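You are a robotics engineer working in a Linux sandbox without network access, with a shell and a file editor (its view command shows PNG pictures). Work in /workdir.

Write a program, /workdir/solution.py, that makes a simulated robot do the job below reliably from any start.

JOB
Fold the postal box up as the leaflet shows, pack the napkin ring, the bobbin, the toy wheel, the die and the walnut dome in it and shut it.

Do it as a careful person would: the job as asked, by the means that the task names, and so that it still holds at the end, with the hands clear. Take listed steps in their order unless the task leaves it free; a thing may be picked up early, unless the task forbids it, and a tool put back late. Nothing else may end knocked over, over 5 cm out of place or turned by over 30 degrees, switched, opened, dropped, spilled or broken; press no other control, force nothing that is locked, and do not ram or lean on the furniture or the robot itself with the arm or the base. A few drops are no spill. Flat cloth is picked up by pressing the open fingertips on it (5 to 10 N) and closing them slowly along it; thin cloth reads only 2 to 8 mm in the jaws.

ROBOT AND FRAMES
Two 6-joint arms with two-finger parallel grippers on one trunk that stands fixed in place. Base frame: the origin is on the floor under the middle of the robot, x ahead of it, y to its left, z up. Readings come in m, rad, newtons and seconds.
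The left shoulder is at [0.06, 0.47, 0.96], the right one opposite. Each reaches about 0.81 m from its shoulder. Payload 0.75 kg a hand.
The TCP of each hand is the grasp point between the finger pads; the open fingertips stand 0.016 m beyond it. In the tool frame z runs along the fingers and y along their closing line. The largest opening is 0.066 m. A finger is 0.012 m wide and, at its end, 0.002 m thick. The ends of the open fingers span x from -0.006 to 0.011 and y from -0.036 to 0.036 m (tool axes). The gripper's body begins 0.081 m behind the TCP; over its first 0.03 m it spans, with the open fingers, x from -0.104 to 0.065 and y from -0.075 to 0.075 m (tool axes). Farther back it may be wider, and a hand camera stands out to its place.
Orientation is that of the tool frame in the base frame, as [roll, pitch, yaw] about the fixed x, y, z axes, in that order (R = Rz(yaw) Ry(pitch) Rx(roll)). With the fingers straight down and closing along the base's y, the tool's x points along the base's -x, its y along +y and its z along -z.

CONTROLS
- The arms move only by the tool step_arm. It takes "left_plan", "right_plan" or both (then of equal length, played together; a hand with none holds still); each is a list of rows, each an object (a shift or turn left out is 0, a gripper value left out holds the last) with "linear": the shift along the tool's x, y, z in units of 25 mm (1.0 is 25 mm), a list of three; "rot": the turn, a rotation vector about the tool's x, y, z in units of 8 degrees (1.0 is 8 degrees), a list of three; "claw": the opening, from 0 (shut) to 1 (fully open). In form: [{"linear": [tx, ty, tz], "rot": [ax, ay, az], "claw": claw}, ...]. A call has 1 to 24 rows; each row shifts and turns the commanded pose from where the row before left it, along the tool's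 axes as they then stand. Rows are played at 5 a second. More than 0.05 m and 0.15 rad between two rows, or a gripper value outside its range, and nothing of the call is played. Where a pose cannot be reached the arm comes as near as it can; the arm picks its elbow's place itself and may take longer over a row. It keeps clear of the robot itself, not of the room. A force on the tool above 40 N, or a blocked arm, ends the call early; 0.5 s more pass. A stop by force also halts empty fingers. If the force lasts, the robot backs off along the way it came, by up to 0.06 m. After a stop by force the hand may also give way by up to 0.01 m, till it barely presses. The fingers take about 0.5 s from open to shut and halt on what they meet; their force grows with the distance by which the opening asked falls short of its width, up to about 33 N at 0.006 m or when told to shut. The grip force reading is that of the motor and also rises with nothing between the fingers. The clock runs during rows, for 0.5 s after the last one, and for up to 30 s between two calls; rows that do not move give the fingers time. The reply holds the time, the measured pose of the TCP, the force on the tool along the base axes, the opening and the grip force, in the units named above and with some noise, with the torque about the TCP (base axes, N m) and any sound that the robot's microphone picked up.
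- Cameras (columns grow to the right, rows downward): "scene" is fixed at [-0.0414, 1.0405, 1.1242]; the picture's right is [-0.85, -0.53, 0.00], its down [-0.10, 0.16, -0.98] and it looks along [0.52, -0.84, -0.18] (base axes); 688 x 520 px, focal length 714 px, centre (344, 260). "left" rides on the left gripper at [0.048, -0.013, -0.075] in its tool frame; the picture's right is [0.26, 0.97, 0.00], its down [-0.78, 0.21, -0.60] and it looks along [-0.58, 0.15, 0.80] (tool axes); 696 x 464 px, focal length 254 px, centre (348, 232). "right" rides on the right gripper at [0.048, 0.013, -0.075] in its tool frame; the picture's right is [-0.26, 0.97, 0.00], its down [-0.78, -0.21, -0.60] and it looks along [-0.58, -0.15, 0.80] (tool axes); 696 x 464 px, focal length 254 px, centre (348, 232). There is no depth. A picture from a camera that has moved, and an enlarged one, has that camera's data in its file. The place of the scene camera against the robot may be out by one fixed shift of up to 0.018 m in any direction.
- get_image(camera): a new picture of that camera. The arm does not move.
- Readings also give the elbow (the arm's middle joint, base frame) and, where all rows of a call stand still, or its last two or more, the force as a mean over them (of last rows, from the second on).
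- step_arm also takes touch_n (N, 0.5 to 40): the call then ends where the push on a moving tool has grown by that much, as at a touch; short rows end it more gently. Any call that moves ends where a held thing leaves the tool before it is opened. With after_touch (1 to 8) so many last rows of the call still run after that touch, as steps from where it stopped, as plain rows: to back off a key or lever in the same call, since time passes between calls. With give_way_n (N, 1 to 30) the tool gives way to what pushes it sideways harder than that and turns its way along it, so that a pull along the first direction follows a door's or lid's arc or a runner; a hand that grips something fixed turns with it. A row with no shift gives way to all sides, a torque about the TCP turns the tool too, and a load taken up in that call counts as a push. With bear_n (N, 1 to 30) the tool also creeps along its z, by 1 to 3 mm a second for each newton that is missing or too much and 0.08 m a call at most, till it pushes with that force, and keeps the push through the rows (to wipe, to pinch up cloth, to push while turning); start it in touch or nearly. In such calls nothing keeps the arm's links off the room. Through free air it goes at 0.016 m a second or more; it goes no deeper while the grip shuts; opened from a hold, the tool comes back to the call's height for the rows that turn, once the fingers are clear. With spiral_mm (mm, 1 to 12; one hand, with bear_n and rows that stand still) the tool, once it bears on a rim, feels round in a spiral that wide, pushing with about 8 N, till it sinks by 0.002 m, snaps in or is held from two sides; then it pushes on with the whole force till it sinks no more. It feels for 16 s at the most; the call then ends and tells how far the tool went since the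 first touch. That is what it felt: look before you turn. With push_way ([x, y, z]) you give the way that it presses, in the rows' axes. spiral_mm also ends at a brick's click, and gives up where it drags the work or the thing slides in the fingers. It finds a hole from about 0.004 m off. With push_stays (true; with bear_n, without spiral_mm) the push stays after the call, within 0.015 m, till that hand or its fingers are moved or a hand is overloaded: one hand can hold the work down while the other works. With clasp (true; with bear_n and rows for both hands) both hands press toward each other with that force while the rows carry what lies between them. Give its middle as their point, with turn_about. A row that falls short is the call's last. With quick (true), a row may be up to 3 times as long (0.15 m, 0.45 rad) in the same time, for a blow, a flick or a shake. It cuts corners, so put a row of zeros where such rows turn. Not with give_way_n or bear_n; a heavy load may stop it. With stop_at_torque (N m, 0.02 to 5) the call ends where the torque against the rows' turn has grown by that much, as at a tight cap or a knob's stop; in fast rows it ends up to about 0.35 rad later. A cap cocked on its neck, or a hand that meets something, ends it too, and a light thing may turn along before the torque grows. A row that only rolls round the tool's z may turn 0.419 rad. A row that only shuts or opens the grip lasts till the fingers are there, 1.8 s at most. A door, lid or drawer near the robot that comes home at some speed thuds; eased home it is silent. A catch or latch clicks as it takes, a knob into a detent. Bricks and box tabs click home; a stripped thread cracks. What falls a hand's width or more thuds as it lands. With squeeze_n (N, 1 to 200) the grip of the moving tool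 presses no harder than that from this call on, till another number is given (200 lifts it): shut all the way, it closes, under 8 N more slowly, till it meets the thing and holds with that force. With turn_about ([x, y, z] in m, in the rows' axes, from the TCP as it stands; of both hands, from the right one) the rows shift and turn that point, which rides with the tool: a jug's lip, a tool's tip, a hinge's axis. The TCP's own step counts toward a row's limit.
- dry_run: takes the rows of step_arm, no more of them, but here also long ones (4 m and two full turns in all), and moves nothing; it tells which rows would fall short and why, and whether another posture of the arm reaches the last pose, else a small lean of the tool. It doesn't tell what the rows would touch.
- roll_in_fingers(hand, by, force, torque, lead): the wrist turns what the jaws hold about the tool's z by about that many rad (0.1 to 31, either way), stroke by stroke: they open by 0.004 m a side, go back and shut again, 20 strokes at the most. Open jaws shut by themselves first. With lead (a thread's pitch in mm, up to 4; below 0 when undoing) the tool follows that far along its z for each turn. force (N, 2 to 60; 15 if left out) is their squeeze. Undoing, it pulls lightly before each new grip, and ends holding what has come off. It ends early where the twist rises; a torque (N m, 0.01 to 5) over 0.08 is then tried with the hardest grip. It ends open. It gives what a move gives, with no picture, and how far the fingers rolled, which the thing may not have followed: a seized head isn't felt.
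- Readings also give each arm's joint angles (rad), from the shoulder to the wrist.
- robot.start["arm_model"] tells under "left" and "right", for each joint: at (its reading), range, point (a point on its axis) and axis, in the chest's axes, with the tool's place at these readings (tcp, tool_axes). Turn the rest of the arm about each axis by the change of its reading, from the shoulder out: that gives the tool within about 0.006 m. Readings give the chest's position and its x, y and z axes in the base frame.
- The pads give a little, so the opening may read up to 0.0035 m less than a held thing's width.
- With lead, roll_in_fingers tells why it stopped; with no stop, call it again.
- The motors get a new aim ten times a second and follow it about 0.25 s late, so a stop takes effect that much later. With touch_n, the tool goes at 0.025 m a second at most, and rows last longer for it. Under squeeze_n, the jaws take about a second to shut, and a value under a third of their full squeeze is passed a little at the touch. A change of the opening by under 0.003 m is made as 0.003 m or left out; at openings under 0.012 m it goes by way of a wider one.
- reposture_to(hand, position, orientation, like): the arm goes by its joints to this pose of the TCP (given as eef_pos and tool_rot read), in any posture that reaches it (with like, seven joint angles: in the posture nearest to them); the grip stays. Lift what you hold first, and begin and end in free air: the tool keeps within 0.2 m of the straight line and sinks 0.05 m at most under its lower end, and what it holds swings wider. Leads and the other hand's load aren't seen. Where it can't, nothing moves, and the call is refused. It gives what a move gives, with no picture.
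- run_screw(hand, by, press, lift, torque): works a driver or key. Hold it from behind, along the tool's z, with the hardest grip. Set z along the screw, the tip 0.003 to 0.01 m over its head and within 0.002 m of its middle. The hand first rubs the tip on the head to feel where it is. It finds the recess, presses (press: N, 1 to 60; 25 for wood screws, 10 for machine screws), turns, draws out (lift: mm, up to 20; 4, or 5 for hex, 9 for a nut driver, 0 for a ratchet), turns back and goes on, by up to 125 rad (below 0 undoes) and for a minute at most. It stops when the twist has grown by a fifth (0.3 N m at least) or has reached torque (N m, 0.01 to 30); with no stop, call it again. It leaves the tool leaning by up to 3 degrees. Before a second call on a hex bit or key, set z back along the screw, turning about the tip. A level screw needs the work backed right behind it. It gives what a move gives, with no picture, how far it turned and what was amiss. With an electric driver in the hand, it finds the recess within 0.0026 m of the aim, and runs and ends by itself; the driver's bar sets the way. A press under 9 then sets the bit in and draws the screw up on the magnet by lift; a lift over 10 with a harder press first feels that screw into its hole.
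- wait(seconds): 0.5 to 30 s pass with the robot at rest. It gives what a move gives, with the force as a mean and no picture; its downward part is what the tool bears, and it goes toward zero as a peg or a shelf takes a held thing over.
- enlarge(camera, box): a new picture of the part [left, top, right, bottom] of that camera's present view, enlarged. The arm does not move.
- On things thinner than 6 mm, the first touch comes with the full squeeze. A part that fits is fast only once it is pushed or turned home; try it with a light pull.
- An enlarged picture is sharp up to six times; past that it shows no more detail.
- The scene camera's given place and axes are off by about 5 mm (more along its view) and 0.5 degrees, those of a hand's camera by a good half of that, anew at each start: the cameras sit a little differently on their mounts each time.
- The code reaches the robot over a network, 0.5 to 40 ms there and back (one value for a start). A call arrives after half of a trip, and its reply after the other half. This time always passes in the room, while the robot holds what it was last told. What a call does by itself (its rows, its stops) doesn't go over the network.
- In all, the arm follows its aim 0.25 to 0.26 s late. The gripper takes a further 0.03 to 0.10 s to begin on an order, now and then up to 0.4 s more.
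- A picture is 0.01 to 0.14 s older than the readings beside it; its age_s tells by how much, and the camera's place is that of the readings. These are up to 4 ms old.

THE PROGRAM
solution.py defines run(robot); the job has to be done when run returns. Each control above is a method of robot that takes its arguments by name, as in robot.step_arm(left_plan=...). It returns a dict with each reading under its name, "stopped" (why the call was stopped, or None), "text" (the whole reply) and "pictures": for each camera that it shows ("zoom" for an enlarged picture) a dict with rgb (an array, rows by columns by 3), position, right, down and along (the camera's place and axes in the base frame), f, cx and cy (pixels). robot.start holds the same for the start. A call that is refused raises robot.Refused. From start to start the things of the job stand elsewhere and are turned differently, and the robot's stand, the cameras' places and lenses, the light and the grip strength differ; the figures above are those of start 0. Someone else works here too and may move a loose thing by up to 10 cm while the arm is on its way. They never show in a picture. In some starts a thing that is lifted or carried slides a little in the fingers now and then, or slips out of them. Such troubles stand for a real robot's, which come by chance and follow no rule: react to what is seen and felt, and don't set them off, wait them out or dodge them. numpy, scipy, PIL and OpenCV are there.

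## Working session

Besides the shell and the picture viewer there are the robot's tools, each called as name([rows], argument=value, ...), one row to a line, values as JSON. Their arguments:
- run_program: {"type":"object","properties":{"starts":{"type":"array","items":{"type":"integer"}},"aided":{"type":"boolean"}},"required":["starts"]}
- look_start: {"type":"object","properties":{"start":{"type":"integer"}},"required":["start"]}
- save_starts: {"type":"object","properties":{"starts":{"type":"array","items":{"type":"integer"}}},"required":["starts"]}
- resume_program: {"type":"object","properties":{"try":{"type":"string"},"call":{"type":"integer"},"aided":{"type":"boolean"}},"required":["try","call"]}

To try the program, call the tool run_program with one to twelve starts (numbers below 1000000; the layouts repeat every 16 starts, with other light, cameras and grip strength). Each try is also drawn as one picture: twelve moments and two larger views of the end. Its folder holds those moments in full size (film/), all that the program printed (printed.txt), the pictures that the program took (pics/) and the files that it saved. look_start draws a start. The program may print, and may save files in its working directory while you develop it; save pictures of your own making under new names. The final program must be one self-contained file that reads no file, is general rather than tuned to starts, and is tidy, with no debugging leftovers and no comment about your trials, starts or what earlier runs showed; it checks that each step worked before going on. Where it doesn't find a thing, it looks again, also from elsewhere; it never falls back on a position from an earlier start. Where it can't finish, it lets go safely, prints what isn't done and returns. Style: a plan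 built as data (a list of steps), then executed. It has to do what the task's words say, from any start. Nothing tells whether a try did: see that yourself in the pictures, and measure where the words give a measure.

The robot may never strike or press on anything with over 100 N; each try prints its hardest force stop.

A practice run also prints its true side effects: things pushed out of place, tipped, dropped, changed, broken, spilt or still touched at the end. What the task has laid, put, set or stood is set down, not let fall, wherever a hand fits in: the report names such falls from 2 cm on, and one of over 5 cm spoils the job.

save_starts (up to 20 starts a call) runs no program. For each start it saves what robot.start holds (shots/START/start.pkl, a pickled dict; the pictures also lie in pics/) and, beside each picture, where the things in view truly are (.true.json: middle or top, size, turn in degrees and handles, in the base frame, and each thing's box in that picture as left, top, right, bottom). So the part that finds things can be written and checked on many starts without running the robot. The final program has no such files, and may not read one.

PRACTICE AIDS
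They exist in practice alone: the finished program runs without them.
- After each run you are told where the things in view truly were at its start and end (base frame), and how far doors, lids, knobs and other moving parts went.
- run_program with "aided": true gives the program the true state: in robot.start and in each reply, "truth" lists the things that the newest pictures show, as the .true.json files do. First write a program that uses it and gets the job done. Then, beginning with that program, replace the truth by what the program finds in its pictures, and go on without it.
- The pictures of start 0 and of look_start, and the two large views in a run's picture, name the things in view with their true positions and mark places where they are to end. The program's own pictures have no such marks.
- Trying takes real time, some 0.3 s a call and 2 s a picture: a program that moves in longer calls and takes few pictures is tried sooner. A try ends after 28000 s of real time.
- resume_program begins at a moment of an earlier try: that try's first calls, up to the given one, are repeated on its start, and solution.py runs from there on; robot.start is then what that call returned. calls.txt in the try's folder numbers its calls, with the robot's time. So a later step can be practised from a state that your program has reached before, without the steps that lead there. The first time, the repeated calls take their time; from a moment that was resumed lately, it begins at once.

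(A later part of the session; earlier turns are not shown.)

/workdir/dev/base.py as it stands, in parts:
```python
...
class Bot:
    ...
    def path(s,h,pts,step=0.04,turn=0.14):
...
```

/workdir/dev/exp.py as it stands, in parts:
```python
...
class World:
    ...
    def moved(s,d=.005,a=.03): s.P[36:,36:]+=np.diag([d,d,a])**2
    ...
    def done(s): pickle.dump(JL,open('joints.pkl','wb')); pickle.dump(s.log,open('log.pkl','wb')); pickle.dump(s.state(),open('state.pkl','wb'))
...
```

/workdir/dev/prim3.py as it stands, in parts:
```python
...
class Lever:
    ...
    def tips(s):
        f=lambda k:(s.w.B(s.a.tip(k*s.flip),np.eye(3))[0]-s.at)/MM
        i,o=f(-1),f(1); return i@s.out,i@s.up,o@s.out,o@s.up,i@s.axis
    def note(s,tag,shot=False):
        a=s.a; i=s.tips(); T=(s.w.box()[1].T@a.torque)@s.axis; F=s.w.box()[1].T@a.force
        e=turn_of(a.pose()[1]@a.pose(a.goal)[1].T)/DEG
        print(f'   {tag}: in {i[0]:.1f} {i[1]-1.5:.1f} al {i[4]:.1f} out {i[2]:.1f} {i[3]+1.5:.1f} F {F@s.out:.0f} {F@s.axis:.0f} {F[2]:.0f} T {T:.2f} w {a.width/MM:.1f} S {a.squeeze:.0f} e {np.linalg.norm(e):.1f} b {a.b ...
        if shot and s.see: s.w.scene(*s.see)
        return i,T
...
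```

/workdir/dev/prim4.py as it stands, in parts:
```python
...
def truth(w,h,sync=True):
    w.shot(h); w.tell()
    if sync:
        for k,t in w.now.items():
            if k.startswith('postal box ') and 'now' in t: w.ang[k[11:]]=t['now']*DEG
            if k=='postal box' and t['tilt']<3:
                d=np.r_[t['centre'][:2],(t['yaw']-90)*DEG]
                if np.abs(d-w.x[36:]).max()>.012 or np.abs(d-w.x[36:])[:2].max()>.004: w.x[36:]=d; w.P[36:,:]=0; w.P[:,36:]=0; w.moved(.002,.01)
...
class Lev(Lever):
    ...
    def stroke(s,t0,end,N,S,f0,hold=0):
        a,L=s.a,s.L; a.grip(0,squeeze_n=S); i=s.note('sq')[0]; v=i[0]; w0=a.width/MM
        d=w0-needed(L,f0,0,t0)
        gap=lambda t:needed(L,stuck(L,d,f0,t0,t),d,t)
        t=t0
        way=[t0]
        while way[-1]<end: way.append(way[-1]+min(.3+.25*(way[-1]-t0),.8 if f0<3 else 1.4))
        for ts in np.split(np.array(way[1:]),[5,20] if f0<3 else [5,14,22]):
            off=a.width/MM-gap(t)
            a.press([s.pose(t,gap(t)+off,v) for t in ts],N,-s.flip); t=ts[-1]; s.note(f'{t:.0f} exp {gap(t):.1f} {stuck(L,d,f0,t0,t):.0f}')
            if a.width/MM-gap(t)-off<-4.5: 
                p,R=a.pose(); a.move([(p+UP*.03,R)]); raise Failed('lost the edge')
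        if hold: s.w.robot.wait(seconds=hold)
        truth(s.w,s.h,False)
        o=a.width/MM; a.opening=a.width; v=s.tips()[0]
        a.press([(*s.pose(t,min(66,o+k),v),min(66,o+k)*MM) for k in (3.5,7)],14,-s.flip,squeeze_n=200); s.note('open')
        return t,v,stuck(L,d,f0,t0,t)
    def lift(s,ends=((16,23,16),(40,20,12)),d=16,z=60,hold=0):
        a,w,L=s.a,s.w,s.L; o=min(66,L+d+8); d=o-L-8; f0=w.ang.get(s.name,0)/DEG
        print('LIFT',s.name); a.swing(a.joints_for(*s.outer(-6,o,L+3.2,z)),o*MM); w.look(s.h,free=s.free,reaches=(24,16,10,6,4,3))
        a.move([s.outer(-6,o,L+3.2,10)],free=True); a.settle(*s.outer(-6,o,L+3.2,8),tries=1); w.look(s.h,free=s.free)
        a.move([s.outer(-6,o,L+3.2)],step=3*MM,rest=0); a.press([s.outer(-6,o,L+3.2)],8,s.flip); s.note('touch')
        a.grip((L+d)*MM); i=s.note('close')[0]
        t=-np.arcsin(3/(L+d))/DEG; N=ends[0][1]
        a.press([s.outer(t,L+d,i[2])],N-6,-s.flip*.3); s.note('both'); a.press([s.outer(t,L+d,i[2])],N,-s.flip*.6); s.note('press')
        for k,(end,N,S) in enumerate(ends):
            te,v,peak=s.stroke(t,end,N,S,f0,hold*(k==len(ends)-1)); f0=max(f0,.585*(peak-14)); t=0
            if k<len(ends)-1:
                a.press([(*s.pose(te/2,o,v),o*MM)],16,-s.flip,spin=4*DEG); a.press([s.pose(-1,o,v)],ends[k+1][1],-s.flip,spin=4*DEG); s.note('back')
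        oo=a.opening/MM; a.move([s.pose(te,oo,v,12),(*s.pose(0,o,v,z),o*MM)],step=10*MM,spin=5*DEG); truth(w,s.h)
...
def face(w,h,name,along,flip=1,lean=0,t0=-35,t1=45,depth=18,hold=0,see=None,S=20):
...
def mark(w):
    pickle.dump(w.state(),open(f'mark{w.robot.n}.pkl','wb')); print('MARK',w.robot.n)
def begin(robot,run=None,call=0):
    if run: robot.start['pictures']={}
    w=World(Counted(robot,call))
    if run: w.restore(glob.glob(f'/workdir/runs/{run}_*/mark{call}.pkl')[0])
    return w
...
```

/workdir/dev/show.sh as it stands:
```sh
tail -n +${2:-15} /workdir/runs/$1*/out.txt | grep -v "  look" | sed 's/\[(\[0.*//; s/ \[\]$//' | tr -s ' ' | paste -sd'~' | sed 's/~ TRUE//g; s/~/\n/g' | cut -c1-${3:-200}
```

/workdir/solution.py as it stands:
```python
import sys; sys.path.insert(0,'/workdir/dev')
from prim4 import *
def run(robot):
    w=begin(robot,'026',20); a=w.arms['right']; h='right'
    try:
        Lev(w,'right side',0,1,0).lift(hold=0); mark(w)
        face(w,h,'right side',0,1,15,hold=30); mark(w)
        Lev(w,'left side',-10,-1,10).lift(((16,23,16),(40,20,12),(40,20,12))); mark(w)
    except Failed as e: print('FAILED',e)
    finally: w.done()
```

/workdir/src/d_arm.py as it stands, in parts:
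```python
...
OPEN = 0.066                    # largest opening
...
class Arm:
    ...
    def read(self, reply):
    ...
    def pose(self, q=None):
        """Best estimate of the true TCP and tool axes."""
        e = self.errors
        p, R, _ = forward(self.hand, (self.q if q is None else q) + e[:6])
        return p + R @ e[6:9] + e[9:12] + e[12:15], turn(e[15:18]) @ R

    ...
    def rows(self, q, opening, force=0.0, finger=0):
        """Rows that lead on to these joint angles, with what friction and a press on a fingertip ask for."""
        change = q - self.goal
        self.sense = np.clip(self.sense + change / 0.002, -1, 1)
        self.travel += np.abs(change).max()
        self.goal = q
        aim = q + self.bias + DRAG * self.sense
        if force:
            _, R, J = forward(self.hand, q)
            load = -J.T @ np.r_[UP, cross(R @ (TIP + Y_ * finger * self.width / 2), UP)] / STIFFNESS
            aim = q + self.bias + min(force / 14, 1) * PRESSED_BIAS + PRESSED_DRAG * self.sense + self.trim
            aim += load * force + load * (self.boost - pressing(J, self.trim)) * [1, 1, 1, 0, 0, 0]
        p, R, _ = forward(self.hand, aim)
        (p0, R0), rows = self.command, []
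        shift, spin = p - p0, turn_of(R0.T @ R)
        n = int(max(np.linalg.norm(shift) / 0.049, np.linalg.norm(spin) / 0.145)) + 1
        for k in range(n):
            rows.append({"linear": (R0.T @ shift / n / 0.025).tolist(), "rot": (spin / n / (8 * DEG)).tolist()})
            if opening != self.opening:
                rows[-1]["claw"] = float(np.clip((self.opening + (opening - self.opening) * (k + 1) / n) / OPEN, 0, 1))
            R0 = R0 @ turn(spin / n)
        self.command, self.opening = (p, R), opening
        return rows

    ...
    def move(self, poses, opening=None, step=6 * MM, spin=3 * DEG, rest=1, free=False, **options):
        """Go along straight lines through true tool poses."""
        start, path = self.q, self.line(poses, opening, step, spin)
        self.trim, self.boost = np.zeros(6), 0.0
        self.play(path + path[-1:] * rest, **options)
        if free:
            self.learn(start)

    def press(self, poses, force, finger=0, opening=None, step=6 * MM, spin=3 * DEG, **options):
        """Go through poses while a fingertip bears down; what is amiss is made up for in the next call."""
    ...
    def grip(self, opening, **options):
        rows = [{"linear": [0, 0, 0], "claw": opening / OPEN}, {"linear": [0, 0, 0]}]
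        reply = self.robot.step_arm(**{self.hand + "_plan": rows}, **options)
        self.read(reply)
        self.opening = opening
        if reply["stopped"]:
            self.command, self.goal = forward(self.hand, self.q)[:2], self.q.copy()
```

resume_program(try="026_start14", call=20, aided=true)

```text
start 14: the program ran to its end; ended at 58 s after 17 calls; force stops 1, the hardest at 41 N; side effects: post box is still touched; picture: runs/034_start14/film.png
truly, at the start (base frame, m): postal box middle [0.531, -0.196, 0.741], turned -175.0 degrees; napkin ring middle [0.456, 0.033, 0.754], turned -90.0 degrees; postal box inside top [0.531, -0.197, 0.743], turned -175.0 degrees; bobbin middle [0.549, 0.169, 0.756], turned -86.0 degrees; toy wheel middle [0.604, 0.059, 0.75], turned -82.0 degrees; die middle [0.572, 0.23, 0.755], turned -72.0 degrees; walnut dome middle [0.642, 0.137, 0.754], turned -84.0 degrees; postal box right side middle [0.428, -0.205, 0.741], turned to 0.0 degrees (shut 90.0, open 0.0); postal box right front ear middle [0.418, -0.095, 0.741], turned to -0.0 degrees (shut 90.0, open 0.0); postal box right back ear middle [0.438, -0.312, 0.741], turned to 0.0 degrees (shut 90.0, open 0.0); postal box front wall middle [0.521, -0.088, 0.741], turned to -0.0 degrees (shut 90.0, open 0.0); postal box wall top middle [0.519, -0.063, 0.741], turned to 0.0 degrees (shut 90.0, open 0.0); postal box inner wall middle [0.517, -0.039, 0.741], turned to 0.0 degrees (shut 90.0, open 0.0); postal box back wall middle [0.54, -0.304, 0.741], turned to -0.0 degrees (shut 90.0, open 0.0); brass corner pin middle [0.347, 0.433, 0.788], turned -90.0 degrees; brass corner pin middle [0.299, 0.433, 0.788], turned -90.0 degrees
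truly, at the end (base frame, m): postal box middle [0.536, -0.335, 0.741], turned -172.0 degrees; napkin ring middle [0.456, 0.033, 0.754], turned -90.0 degrees; postal box inside top [0.536, -0.337, 0.743], turned -172.0 degrees; bobbin middle [0.549, 0.169, 0.756], turned -86.0 degrees; toy wheel middle [0.604, 0.059, 0.75], turned -82.0 degrees; die middle [0.572, 0.23, 0.755], turned -72.0 degrees; walnut dome middle [0.642, 0.137, 0.754], turned -84.0 degrees; postal box right side middle [0.434, -0.35, 0.744], turned to 7.3 degrees (shut 90.0, open 0.0); postal box right front ear middle [0.418, -0.241, 0.744], turned to 0.3 degrees (shut 90.0, open 0.0); postal box right back ear middle [0.45, -0.456, 0.744], turned to 0.4 degrees (shut 90.0, open 0.0); postal box front wall middle [0.52, -0.228, 0.742], turned to 0.3 degrees (shut 90.0, open 0.0); postal box back wall middle [0.552, -0.442, 0.742], turned to 0.1 degrees (shut 90.0, open 0.0); postal box wall top middle [0.517, -0.203, 0.742], turned to -0.1 degrees (shut 90.0, open 0.0); postal box inner wall middle [0.513, -0.179, 0.742], turned to -0.0 degrees (shut 90.0, open 0.0); postal box left side middle [0.638, -0.32, 0.742], turned to 0.3 degrees (shut 90.0, open 0.0); postal box right lid wing middle [0.474, -0.561, 0.742], turned to 0.0 degrees (shut 90.0, open 0.0)
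truly, parts that move: postal box right side turns from 90 (shut) to 0 (open) degrees: 0 at the start, 0 to 25.2 on the way, 7.3 at the end; postal box right front ear turns from 90 (shut) to 0 (open) degrees: -0 at the start, -0 to 0.3 on the way, 0.3 at the end; postal box right back ear turns from 90 (shut) to 0 (open) degrees: 0 at the start, 0 to 0.4 on the way, 0.4 at the end; postal box front wall turns from 90 (shut) to 0 (open) degrees: -0 at the start, -0 to 0.3 on the way, 0.3 at the end; postal box wall top turns from 90 (shut) to 0 (open) degrees: 0 at the start, -0.1 to 0 on the way, -0.1 at the end; postal box inner wall turns from 90 (shut) to 0 (open) degrees: 0 at the start, 0 to 0 on the way, -0 at the end; postal box back wall turns from 90 (shut) to 0 (open) degrees: -0 at the start, -0 to 0.2 on the way, 0.1 at the end; postal box left back ear turns from 90 (shut) to 0 (open) degrees: 0.3 at the start, 0.3 to 0.3 on the way, 0.3 at the end
```

```bash
cd /workdir; bash dev/show.sh 034 1 160; grep -h "TRIAL" runs/01[5-9]*/out.txt runs/02[0-2]*/out.txt | cut -c1-100
```

```text
LIFT right side {}  {} 
 touch: in -17.7 3.8 al 0.1 out 48.0 0.2 F 5 -1 9 T 0.48 w 66.0 S 0 e 0.3 b -0 
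 close: in -14.2 3.1 al 0.0 out 43.9 0.3 F 7 -1 6 T 0.14 w 58.4 S 1 e 0.3 b -0 
 both: in -13.8 -0.2 al 0.1 out 43.7 0.1 F 5 -1 17 T -0.35 w 57.5 S 0 e 0.4 b 6 
 press: in -13.8 -0.1 al -0.1 out 43.6 0.2 F -3 2 26 T -0.43 w 57.5 S 0 e 0.4 b 10 
 sq: in -13.0 -0.2 al -0.1 out 42.8 0.2 F -1 -0 28 T -0.81 w 55.9 S 15 e 0.3 b 10 
 -1 exp 56.2 4: in -12.9 -0.3 al -0.5 out 43.0 1.8 F -3 0 27 T -1.08 w 55.9 S 14 e 0.4 b 14 
 11 exp 55.4 19: in -12.9 -0.3 al -0.5 out 41.1 13.1 F 5 -1 32 T -1.12 w 55.0 S 14 e 0.8 b 14 
 16 exp 54.9 25: in -12.7 -0.2 al -0.4 out 39.5 17.9 F 11 -1 34 T -0.88 w 54.3 S 15 e 0.4 b 14  {'right side': 25} 
FAILED the right arm was stopped in row 2 (right hand): the force on the tool passed its limit at 41 N (the readings are from after the stop); the commanded pos
TRIAL right lid wing 18 12 -> 0.6 near[3.5 0.2|-18.4 -0.1 F3,3 T0.12 S0] press[4.0 -0.1|-18.2 -0.4 F
TRIAL right lid wing the right arm was stopped: stopped in row 2 (right hand): the force on the tool
TRIAL right lid wing the right arm was stopped: stopped in row 3 (right hand): the force on the tool
TRIAL right lid wing 3 31 14 -> 21.9 sq[1.8 0.3|4.7 -0.8 F29,31 T-0.75 S12] 4[4.1 4.9|7.7 -0.1 F27,2
TRIAL right side 16 31 17 -> 22.0 sq[-0.3 0.3|-12.7 -0.5 F28,28 T-0.85 S15] 4[-0.6 6.3|-11.8 -0.1 F2
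TRIAL lid flap 16 31 17 -> 0.7 sq[-0.7 0.0|-16.8 -1.0 F30,30 T-0.81 S15] 4[-2.0 4.9|-17.7 -0.6 F18,2
TRIAL lid flap 16 31 17 -> 1.0 sq[-2.1 -0.0|-16.1 -1.1 F31,31 T-0.80 S15] 4[-2.7 5.2|-16.1 -0.6 F14,
TRIAL lid flap 3 31 14 -> 14.6 sq[-0.3 0.1|-2.6 -1.1 F34,34 T-0.62 S15] 4[-1.1 4.3|-2.9 -0.5 F15,19 
TRIAL lid flap 3 31 18 -> 0.2 sq[-6.8 0.4|-1.8 -1.1 F30,30 T-0.57 S18] 4[-29.3 2.3|4.7 -0.7 F15,17 T
TRIAL right lid wing the right arm was stopped: stopped in row 3 (right hand): the force on the tool
TRIAL right lid wing 16 31 17 -> 31.9 sq[0.1 -0.5|-14.8 -1.0 F29,29 T-0.66 S16] 4[-0.3 5.2|-13.2 -0.
TRIAL right side 16 31 17 -> 22.6 sq[0.2 -0.2|-14.1 -0.7 F27,28 T-0.96 S16] 4[-0.2 5.9|-12.9 -0.7 F2
TRIAL lid flap 16 31 17 -> 19.0 sq[-0.4 0.2|-16.5 -0.9 F30,30 T-0.76 S15] 4[-2.2 4.9|-17.7 -0.5 F15,
TRIAL right lid wing 16 28 16 -> 24.8 sq[0.2 0.2|-13.0 -0.3 F25,26 T-0.73 S14] 4[-0.3 5.4|-11.9 -0.4
TRIAL right side 16 28 16 -> 22.9 sq[0.6 0.1|-12.7 -0.7 F26,27 T-0.81 S14] 4[0.7 5.9|-9.1 -0.6 F20,2
TRIAL right side 16 28 16 -> 22.5 sq[0.5 0.1|-12.3 -0.5 F23,23 T-0.63 S14] 4[0.0 6.2|-12.2 -0.5 F21,
TRIAL left side 16 28 16 -> 0.1 sq[-21.1 2.5|0.3 -0.5 F27,27 T0.14 S0] 4[-23.1 4.0|-3.1 -0.5 F24,29 
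TRIAL left side 16 29 17 -> 23.6 sq[-0.3 -0.3|-18.5 -0.6 F29,29 T-0.37 S14] 4[-6.0 6.4|-22.7 -0.2 F1
```

```bash
cd /workdir; python - <<'E'
s=open('src/d_arm.py').read()
s=s.replace('''            if opening != self.opening:
                rows[-1]["claw"] = float(np.clip((self.opening + (opening - self.opening) * (k + 1) / n) / OPEN, 0, 1))
''','''            rows[-1]["claw"] = float(np.clip((self.opening + (opening - self.opening) * (k + 1) / n) / OPEN, 0, 1))
''')
open('src/d_arm.py','w').write(s)
s=open('dev/prim4.py').read()
s=s.replace("o=a.width/MM; a.opening=a.width; v=s.tips()[0]","o=a.width/MM; a.opening=a.width+MM; v=s.tips()[0]")
s=s.replace("for k in (3.5,7)],14,-s.flip,squeeze_n=200)","for k in (4,7.5)],14,-s.flip)")
s=s.replace("[5,20] if f0<3 else [5,14,22]","[4,21] if f0<3 else [4,14,23]")
s=s.replace("(16,23,16)","(16,21,16)")
open('dev/prim4.py','w').write(s)
E
sed -i 's/(16,23,16)/(16,21,16)/' solution.py
```

```text
(no output)
```

resume_program(try="026_start14", call=20, aided=true)

```text
start 14: the program ran to its end; ended at 57 s after 15 calls; force stops 0; side effects: none; picture: runs/035_start14/film.png
truly, at the start (base frame, m): postal box middle [0.531, -0.196, 0.741], turned -175.0 degrees; napkin ring middle [0.456, 0.033, 0.754], turned -90.0 degrees; postal box inside top [0.531, -0.197, 0.743], turned -175.0 degrees; bobbin middle [0.549, 0.169, 0.756], turned -86.0 degrees; toy wheel middle [0.604, 0.059, 0.75], turned -82.0 degrees; die middle [0.572, 0.23, 0.755], turned -72.0 degrees; walnut dome middle [0.642, 0.137, 0.754], turned -84.0 degrees; postal box right side middle [0.428, -0.205, 0.741], turned to 0.0 degrees (shut 90.0, open 0.0); postal box right front ear middle [0.418, -0.095, 0.741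], turned to -0.0 degrees (shut 90.0, open 0.0); postal box right back ear middle [0.438, -0.312, 0.741], turned to 0.0 degrees (shut 90.0, open 0.0); postal box front wall middle [0.521, -0.088, 0.741], turned to -0.0 degrees (shut 90.0, open 0.0); postal box wall top middle [0.519, -0.063, 0.741], turned to 0.0 degrees (shut 90.0, open 0.0); postal box inner wall middle [0.517, -0.039, 0.741], turned to 0.0 degrees (shut 90.0, open 0.0); postal box back wall middle [0.54, -0.304, 0.741], turned to -0.0 degrees (shut 90.0, open 0.0); brass corner pin middle [0.347, 0.433, 0.788], turned -90.0 degrees; brass corner pin middle [0.299, 0.433, 0.788], turned -90.0 degrees
truly, at the end (base frame, m): postal box middle [0.517, -0.338, 0.742], turned -171.0 degrees; napkin ring middle [0.456, 0.033, 0.754], turned -90.0 degrees; postal box inside top [0.517, -0.339, 0.743], turned -171.0 degrees; bobbin middle [0.549, 0.169, 0.756], turned -86.0 degrees; toy wheel middle [0.604, 0.059, 0.75], turned -82.0 degrees; die middle [0.572, 0.23, 0.755], turned -72.0 degrees; walnut dome middle [0.642, 0.137, 0.754], turned -84.0 degrees; postal box right side middle [0.415, -0.354, 0.742], turned to 0.3 degrees (shut 90.0, open 0.0); postal box right front ear middle [0.398, -0.245, 0.742], turned to 0.5 degrees (shut 90.0, open 0.0); postal box right back ear middle [0.432, -0.46, 0.742], turned to 0.4 degrees (shut 90.0, open 0.0); postal box front wall middle [0.5, -0.231, 0.742], turned to 0.2 degrees (shut 90.0, open 0.0); postal box back wall middle [0.534, -0.445, 0.742], turned to -0.0 degrees (shut 90.0, open 0.0); postal box wall top middle [0.496, -0.206, 0.742], turned to -0.1 degrees (shut 90.0, open 0.0); postal box inner wall middle [0.492, -0.182, 0.742], turned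 to -0.0 degrees (shut 90.0, open 0.0); postal box left side middle [0.619, -0.321, 0.742], turned to 0.3 degrees (shut 90.0, open 0.0); postal box left front ear middle [0.601, -0.213, 0.742], turned to 0.3 degrees (shut 90.0, open 0.0)
truly, parts that move: postal box right side turns from 90 (shut) to 0 (open) degrees: 0 at the start, 0 to 2.2 on the way, 0.3 at the end; postal box right front ear turns from 90 (shut) to 0 (open) degrees: -0 at the start, -0 to 0.5 on the way, 0.5 at the end; postal box right back ear turns from 90 (shut) to 0 (open) degrees: 0 at the start, 0 to 0.4 on the way, 0.4 at the end; postal box front wall turns from 90 (shut) to 0 (open) degrees: -0 at the start, -0 to 0.3 on the way, 0.2 at the end; postal box wall top turns from 90 (shut) to 0 (open) degrees: 0 at the start, -0.1 to 0 on the way, -0.1 at the end; postal box inner wall turns from 90 (shut) to 0 (open) degrees: 0 at the start, 0 to 0 on the way, -0 at the end; postal box back wall turns from 90 (shut) to 0 (open) degrees: -0 at the start, -0 to 0.1 on the way, -0 at the end; postal box left back ear turns from 90 (shut) to 0 (open) degrees: 0.3 at the start, 0.3 to 0.3 on the way, 0.3 at the end
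```

```bash
cd /workdir; bash dev/show.sh 035 1 160
```

```text
LIFT right side {}  {} 
 touch: in -17.7 3.8 al 0.1 out 48.0 0.2 F 5 -1 9 T 0.51 w 66.0 S 0 e 0.3 b -1 
 close: in -14.1 3.1 al 0.1 out 44.0 0.3 F 6 -1 6 T 0.06 w 58.4 S 1 e 0.3 b -1 
 both: in -14.0 -0.0 al -0.1 out 43.7 0.2 F 5 -1 17 T 0.14 w 57.7 S 0 e 0.4 b 4 
 press: in -13.8 -0.0 al -0.2 out 43.8 0.2 F -3 -1 23 T 0.21 w 57.7 S 0 e 0.2 b 9 
 sq: in -12.8 -0.2 al -0.2 out 43.0 0.2 F -0 -0 26 T -0.58 w 55.9 S 15 e 0.3 b 9 
 -1 exp 56.2 3: in -12.6 -0.1 al -0.3 out 43.3 1.7 F -1 -1 25 T -0.98 w 55.9 S 15 e 0.1 b 13 
 12 exp 55.4 20: in -3.7 -0.1 al -0.8 out 24.1 8.4 F -4 0 24 T -0.55 w 28.3 S 2 e 1.2 b 14 
FAILED lost the edge
```

```bash
cd /workdir; python - <<'E'
s=open('dev/prim4.py').read()
s=s.replace("a.grip(0,squeeze_n=S); i=s.note('sq')","a.grip(a.width-(9+8*(f0>3))*MM,squeeze_n=S); i=s.note('sq')")
s=s.replace("a.press([s.pose(t,gap(t)+off,v) for t in ts],N,-s.flip)","a.press([(*s.pose(t,gap(t)+off,v),min(a.opening,(gap(t)+off-7)*MM)) for t in ts],N,-s.flip)")
s=s.replace("a.press([(*s.pose(t,gap(t)+off,v),min","a.press([(*s.pose(t,gap(t)+off,v),min")
s+='''
def retry(w,f,n=4,h='right'):
    for k in range(n):
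        try: return f()
        except Failed as e:
            print('FAILED',str(e)[:120]); a=w.arms[h]; p,R=a.pose(); a.move([(p+UP*.03,R)]); a.move([(p+UP*.06,R)],opening=.066); w.moved(); truth(w,h)
'''
open('dev/prim4.py','w').write(s)
E
cat > solution.py <<'E'
import sys; sys.path.insert(0,'/workdir/dev')
from prim4 import *
def run(robot):
    w=begin(robot,'026',20); a=w.arms['right']; h='right'
    P=((16,21,16),(40,20,12),(40,20,12))
    try:
        retry(w,lambda:Lev(w,'right side',0,1,0).lift(P[w.ang['right side']>3*DEG:2])); mark(w)
        face(w,h,'right side',0,1,15,hold=30); mark(w)
        retry(w,lambda:Lev(w,'left side',-10,-1,10).lift(P[int(w.ang['left side']>3*DEG):])); mark(w)
    except Failed as e: print('FAILED',e)
    finally: w.done()
E
sed -i "s/P\[w.ang\['right side'\]>3\*DEG:2\]/P[int(w.ang['right side']>3*DEG):2]/" solution.py
```

```text
(no output)
```

resume_program(try="026_start14", call=20, aided=true)

```text
start 14: the program crashed; ended at 197 s after 83 calls; force stops 0; side effects: none; picture: runs/036_start14/film.png
truly, at the start (base frame, m): postal box middle [0.531, -0.196, 0.741], turned -175.0 degrees; napkin ring middle [0.456, 0.033, 0.754], turned -90.0 degrees; postal box inside top [0.531, -0.197, 0.743], turned -175.0 degrees; bobbin middle [0.549, 0.169, 0.756], turned -86.0 degrees; toy wheel middle [0.604, 0.059, 0.75], turned -82.0 degrees; die middle [0.572, 0.23, 0.755], turned -72.0 degrees; walnut dome middle [0.642, 0.137, 0.754], turned -84.0 degrees; postal box right side middle [0.428, -0.205, 0.741], turned to 0.0 degrees (shut 90.0, open 0.0); postal box right front ear middle [0.418, -0.095, 0.741], turned to -0.0 degrees (shut 90.0, open 0.0); postal box right back ear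 middle [0.438, -0.312, 0.741], turned to 0.0 degrees (shut 90.0, open 0.0); postal box front wall middle [0.521, -0.088, 0.741], turned to -0.0 degrees (shut 90.0, open 0.0); postal box wall top middle [0.519, -0.063, 0.741], turned to 0.0 degrees (shut 90.0, open 0.0); postal box inner wall middle [0.517, -0.039, 0.741], turned to 0.0 degrees (shut 90.0, open 0.0); postal box back wall middle [0.54, -0.304, 0.741], turned to -0.0 degrees (shut 90.0, open 0.0); brass corner pin middle [0.347, 0.433, 0.788], turned -90.0 degrees; brass corner pin middle [0.299, 0.433, 0.788], turned -90.0 degrees
truly, at the end (base frame, m): postal box middle [0.52, -0.339, 0.742], turned -170.0 degrees; napkin ring middle [0.456, 0.033, 0.754], turned -90.0 degrees; postal box inside top [0.52, -0.341, 0.743], turned -170.0 degrees; bobbin middle [0.549, 0.169, 0.756], turned -86.0 degrees; die middle [0.572, 0.23, 0.755], turned -72.0 degrees; walnut dome middle [0.642, 0.137, 0.754], turned -84.0 degrees; postal box right side middle [0.418, -0.356, 0.742], turned to -0.1 degrees (shut 90.0, open 0.0); postal box right front ear middle [0.4, -0.247, 0.742], turned to 0.4 degrees (shut 90.0, open 0.0); postal box right back ear middle [0.436, -0.462, 0.742], turned to 0.6 degrees (shut 90.0, open 0.0); postal box front wall middle [0.502, -0.232, 0.742], turned to 0.2 degrees (shut 90.0, open 0.0); postal box back wall middle [0.538, -0.446, 0.742], turned to -0.0 degrees (shut 90.0, open 0.0); postal box wall top middle [0.498, -0.208, 0.742], turned to -0.1 degrees (shut 90.0, open 0.0); postal box inner wall middle [0.494, -0.183, 0.742], turned to -0.0 degrees (shut 90.0, open 0.0); postal box right lid wing middle [0.463, -0.565, 0.742], turned to 0.0 degrees (shut 90.0, open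 0.0); postal box left side middle [0.622, -0.322, 0.742], turned to 0.3 degrees (shut 90.0, open 0.0); postal box lid middle [0.555, -0.547, 0.742], turned to 0.0 degrees (shut 90.0, open 0.0)
truly, parts that move: postal box right side turns from 90 (shut) to 0 (open) degrees: 0 at the start, -0.1 to 2 on the way, -0.1 at the end; postal box right front ear turns from 90 (shut) to 0 (open) degrees: -0 at the start, -0 to 0.4 on the way, 0.4 at the end; postal box right back ear turns from 90 (shut) to 0 (open) degrees: 0 at the start, 0 to 0.6 on the way, 0.6 at the end; postal box front wall turns from 90 (shut) to 0 (open) degrees: -0 at the start, -0 to 0.3 on the way, 0.2 at the end; postal box wall top turns from 90 (shut) to 0 (open) degrees: 0 at the start, -0.1 to 0 on the way, -0.1 at the end; postal box inner wall turns from 90 (shut) to 0 (open) degrees: 0 at the start, 0 to 0 on the way, -0 at the end; postal box back wall turns from 90 (shut) to 0 (open) degrees: -0 at the start, -0 to 0.1 on the way, -0 at the end; postal box left back ear turns from 90 (shut) to 0 (open) degrees: 0.3 at the start, 0.3 to 0.3 on the way, 0.3 at the end
Traceback (most recent call last):
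  File "solution.py", line 9, in run
    retry(w,lambda:Lev(w,'left side',-10,-1,10).lift(P[int(w.ang['left side']>3*DEG):])); mark(w)
    ~~~~~^^^^^^^^^^^^^^^^^^^^^^^^^^^^^^^^^^^^^^^^^^^^^^^^^^^^^^^^^^^^^^^^^^^^^^^^^^^^^^^
  File "/workdir/dev/prim4.py", line 98, in retry
    try: return f()
                ~^^
  File "solution.py", line 9, in <lambda>
    retry(w,lambda:Lev(w,'left side',-10,-1,10).lift(P[int(w.ang['left side']>3*DEG):])); mark(w)
                   ~~~~~~~~~~~~~~~~~~~~~~~~~~~~~~~~~^^^^^^^^^^^^^^^^^^^^^^^^^^^^^^^^^^^
  File "/workdir/dev/prim4.py", line 37, in lift
    print('LIFT',s.name); a.swing(a.joints_for(*s.outer(-6,o,L+3.2,z)),o*MM); w.look(s.h,free=s.free,reaches=(24,16,10,6,4,3))
                          ~~~~~~~^^^^^^^^^^^^^^^^^^^^^^^^^^^^^^^^^^^^^^^^^^^
  File "/workdir/src/d_arm.py", line 188, in swing
    n = int(reach.max() / 0.07) + 1
        ~~~^^^^^^^^^^^^^^^^^^^^
ValueError: cannot convert float NaN to integer
```

```bash
cd /workdir; bash dev/show.sh 036 1 160 | grep -v "touch:\|close:\|both:"
```

```text
LIFT right side {}  {} 
 press: in -13.8 -0.1 al 0.4 out 43.6 0.1 F -5 3 25 T 0.05 w 57.5 S 0 e 0.4 b 10 
 sq: in -12.8 -0.3 al 0.3 out 43.0 0.2 F 1 1 26 T -1.01 w 55.9 S 15 e 0.6 b 10 
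 -1 exp 56.2 3: in -12.2 -0.4 al 0.1 out 43.7 1.3 F -2 1 26 T -1.00 w 55.9 S 14 e 0.4 b 13 
 12 exp 55.4 20: in -11.2 -0.2 al -0.1 out 37.4 13.0 F 4 -0 28 T -0.77 w 49.7 S 0 e 0.5 b 14 
FAILED lost the edge {} 
LIFT right side {}  {} 
 press: in -15.0 0.2 al 0.1 out 42.9 0.4 F -4 0 26 T 0.32 w 58.0 S 0 e 0.3 b 9 
 sq: in -13.9 -0.1 al -0.0 out 42.5 0.3 F -1 -0 30 T -0.66 w 56.4 S 13 e 0.3 b 9 
 -1 exp 56.7 2: in -13.5 0.1 al -0.2 out 42.9 1.3 F -4 0 24 T -0.99 w 56.4 S 14 e 0.5 b 13 
 12 exp 55.8 20: in -12.7 0.1 al -0.3 out 34.6 12.9 F 2 0 28 T -0.78 w 48.3 S 0 e 0.7 b 14 
FAILED lost the edge {} 
LIFT right side {}  {} 
 press: in -14.9 0.1 al 1.2 out 42.1 0.3 F -3 2 22 T -0.39 w 57.0 S 0 e 0.4 b 11 
 sq: in -14.4 -0.1 al 1.0 out 41.7 0.4 F -1 1 24 T -0.96 w 56.1 S 15 e 0.5 b 11 
 -1 exp 55.9 2: in -13.5 0.1 al 0.6 out 42.6 1.5 F -4 1 24 T -1.01 w 56.1 S 15 e 0.4 b 14 
 12 exp 55.6 20: in -11.8 -0.1 al 0.3 out 34.3 12.5 F 2 2 27 T -0.72 w 47.1 S 0 e 0.4 b 14 
FAILED lost the edge {} 
LIFT right side {}  {} 
 press: in -13.7 0.1 al 0.4 out 43.2 0.4 F -3 1 21 T -0.32 w 57.0 S 0 e 0.3 b 12 
 sq: in -13.1 -0.0 al 0.3 out 42.8 0.5 F 1 0 25 T -0.94 w 55.9 S 14 e 0.5 b 12 
 -1 exp 55.7 2: in -12.7 0.2 al 0.3 out 43.2 1.9 F -4 1 23 T -1.01 w 55.9 S 14 e 0.2 b 14 
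 12 exp 55.4 20: in -11.5 0.1 al 0.2 out 36.0 12.7 F 1 0 26 T -0.76 w 48.5 S 0 e 0.9 b 14 
FAILED lost the edge {} 
MARK 89
FACE right side {}  {} 
straddle tip [ -0.4 123. 5.9] err [-0.4 3.2 -2.5] [0.4 0.1 0. ] F [-0.4 3.7 2.9] T [ 0.01 -0.04 0. ] w 23.0 0.0
grip tip [ -0.6 121.8 5.7] err [-0.5 2. -2.6] [0.5 0.2 0.2] F [-0.9 2.6 2.2] T [ 0.04 -0.03 0. ] w 0.0 5.7
 s 6.9 dv 36.3
face 2 tip [-0.7 85.9 3.4] err [-0.6 4.4 -3.6] [ 0.9 0.4 -0.2] F [-0.6 4.4 1.8] T [-0.09 -0.06 -0.01] w 0.0 5.7
face 45 tip [ 0. 80.3 3.1] err [ 0.2 3.5 -2.2] [ 1. 1.1 -0.1] F [-1.6 6.3 3.6] T [-0.06 0.03 0.02] w 0.0 5.7 {}  {} 
MARK 103
LIFT left side
```

```bash
cd /workdir; ls; ls src dev runs | head -120; wc -l src/*.py dev/*.py solution.py
```

```text
dev
pics
runs
shots
solution.py
src
start0
summ.py
dev:
__pycache__
base.py
cal1.pkl
cal1.py
cal2.py
cal3.py
card.py
env1.py
exp.py
fing1.py
geo1.py
geo2.py
geo3.py
id.py
id2.py
id3.py
jl.py
jl2.py
mont.py
mount.py
prim.py
prim2.py
prim3.py
prim4.py
show.sh
true_poses.npy

runs:
002_start13
003_start14
004_start14
005_start14
006_start0
006_start14
007_start14
008_start14
009_start14
010_start14
011_start14
012_start14
013_start14
014_start14
015_start14
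016_start14
016_start30
017_start14
018_start14
019_start14
020_start14
021_start14
021_start3
022_start14
023_start14
024_start14
025_start14
026_start14
027_start14
028_start14
029_start14
030_start14
031_start14
032_start14
033_start14
034_start14
035_start14
036_start14

src:
a_math.py
b_card.py
c_vision.py
d_arm.py
   63 src/a_math.py
   94 src/b_card.py
  164 src/c_vision.py
  208 src/d_arm.py
   73 dev/base.py
   17 dev/cal1.py
   34 dev/cal2.py
   21 dev/cal3.py
  141 dev/card.py
   29 dev/env1.py
   68 dev/exp.py
   54 dev/fing1.py
   44 dev/geo1.py
   13 dev/geo2.py
   23 dev/geo3.py
   26 dev/id.py
   26 dev/id2.py
    7 dev/id3.py
   18 dev/jl.py
    7 dev/jl2.py
   13 dev/mont.py
   15 dev/mount.py
  132 dev/prim.py
   31 dev/prim2.py
   82 dev/prim3.py
  100 dev/prim4.py
   11 solution.py
 1514 total
```

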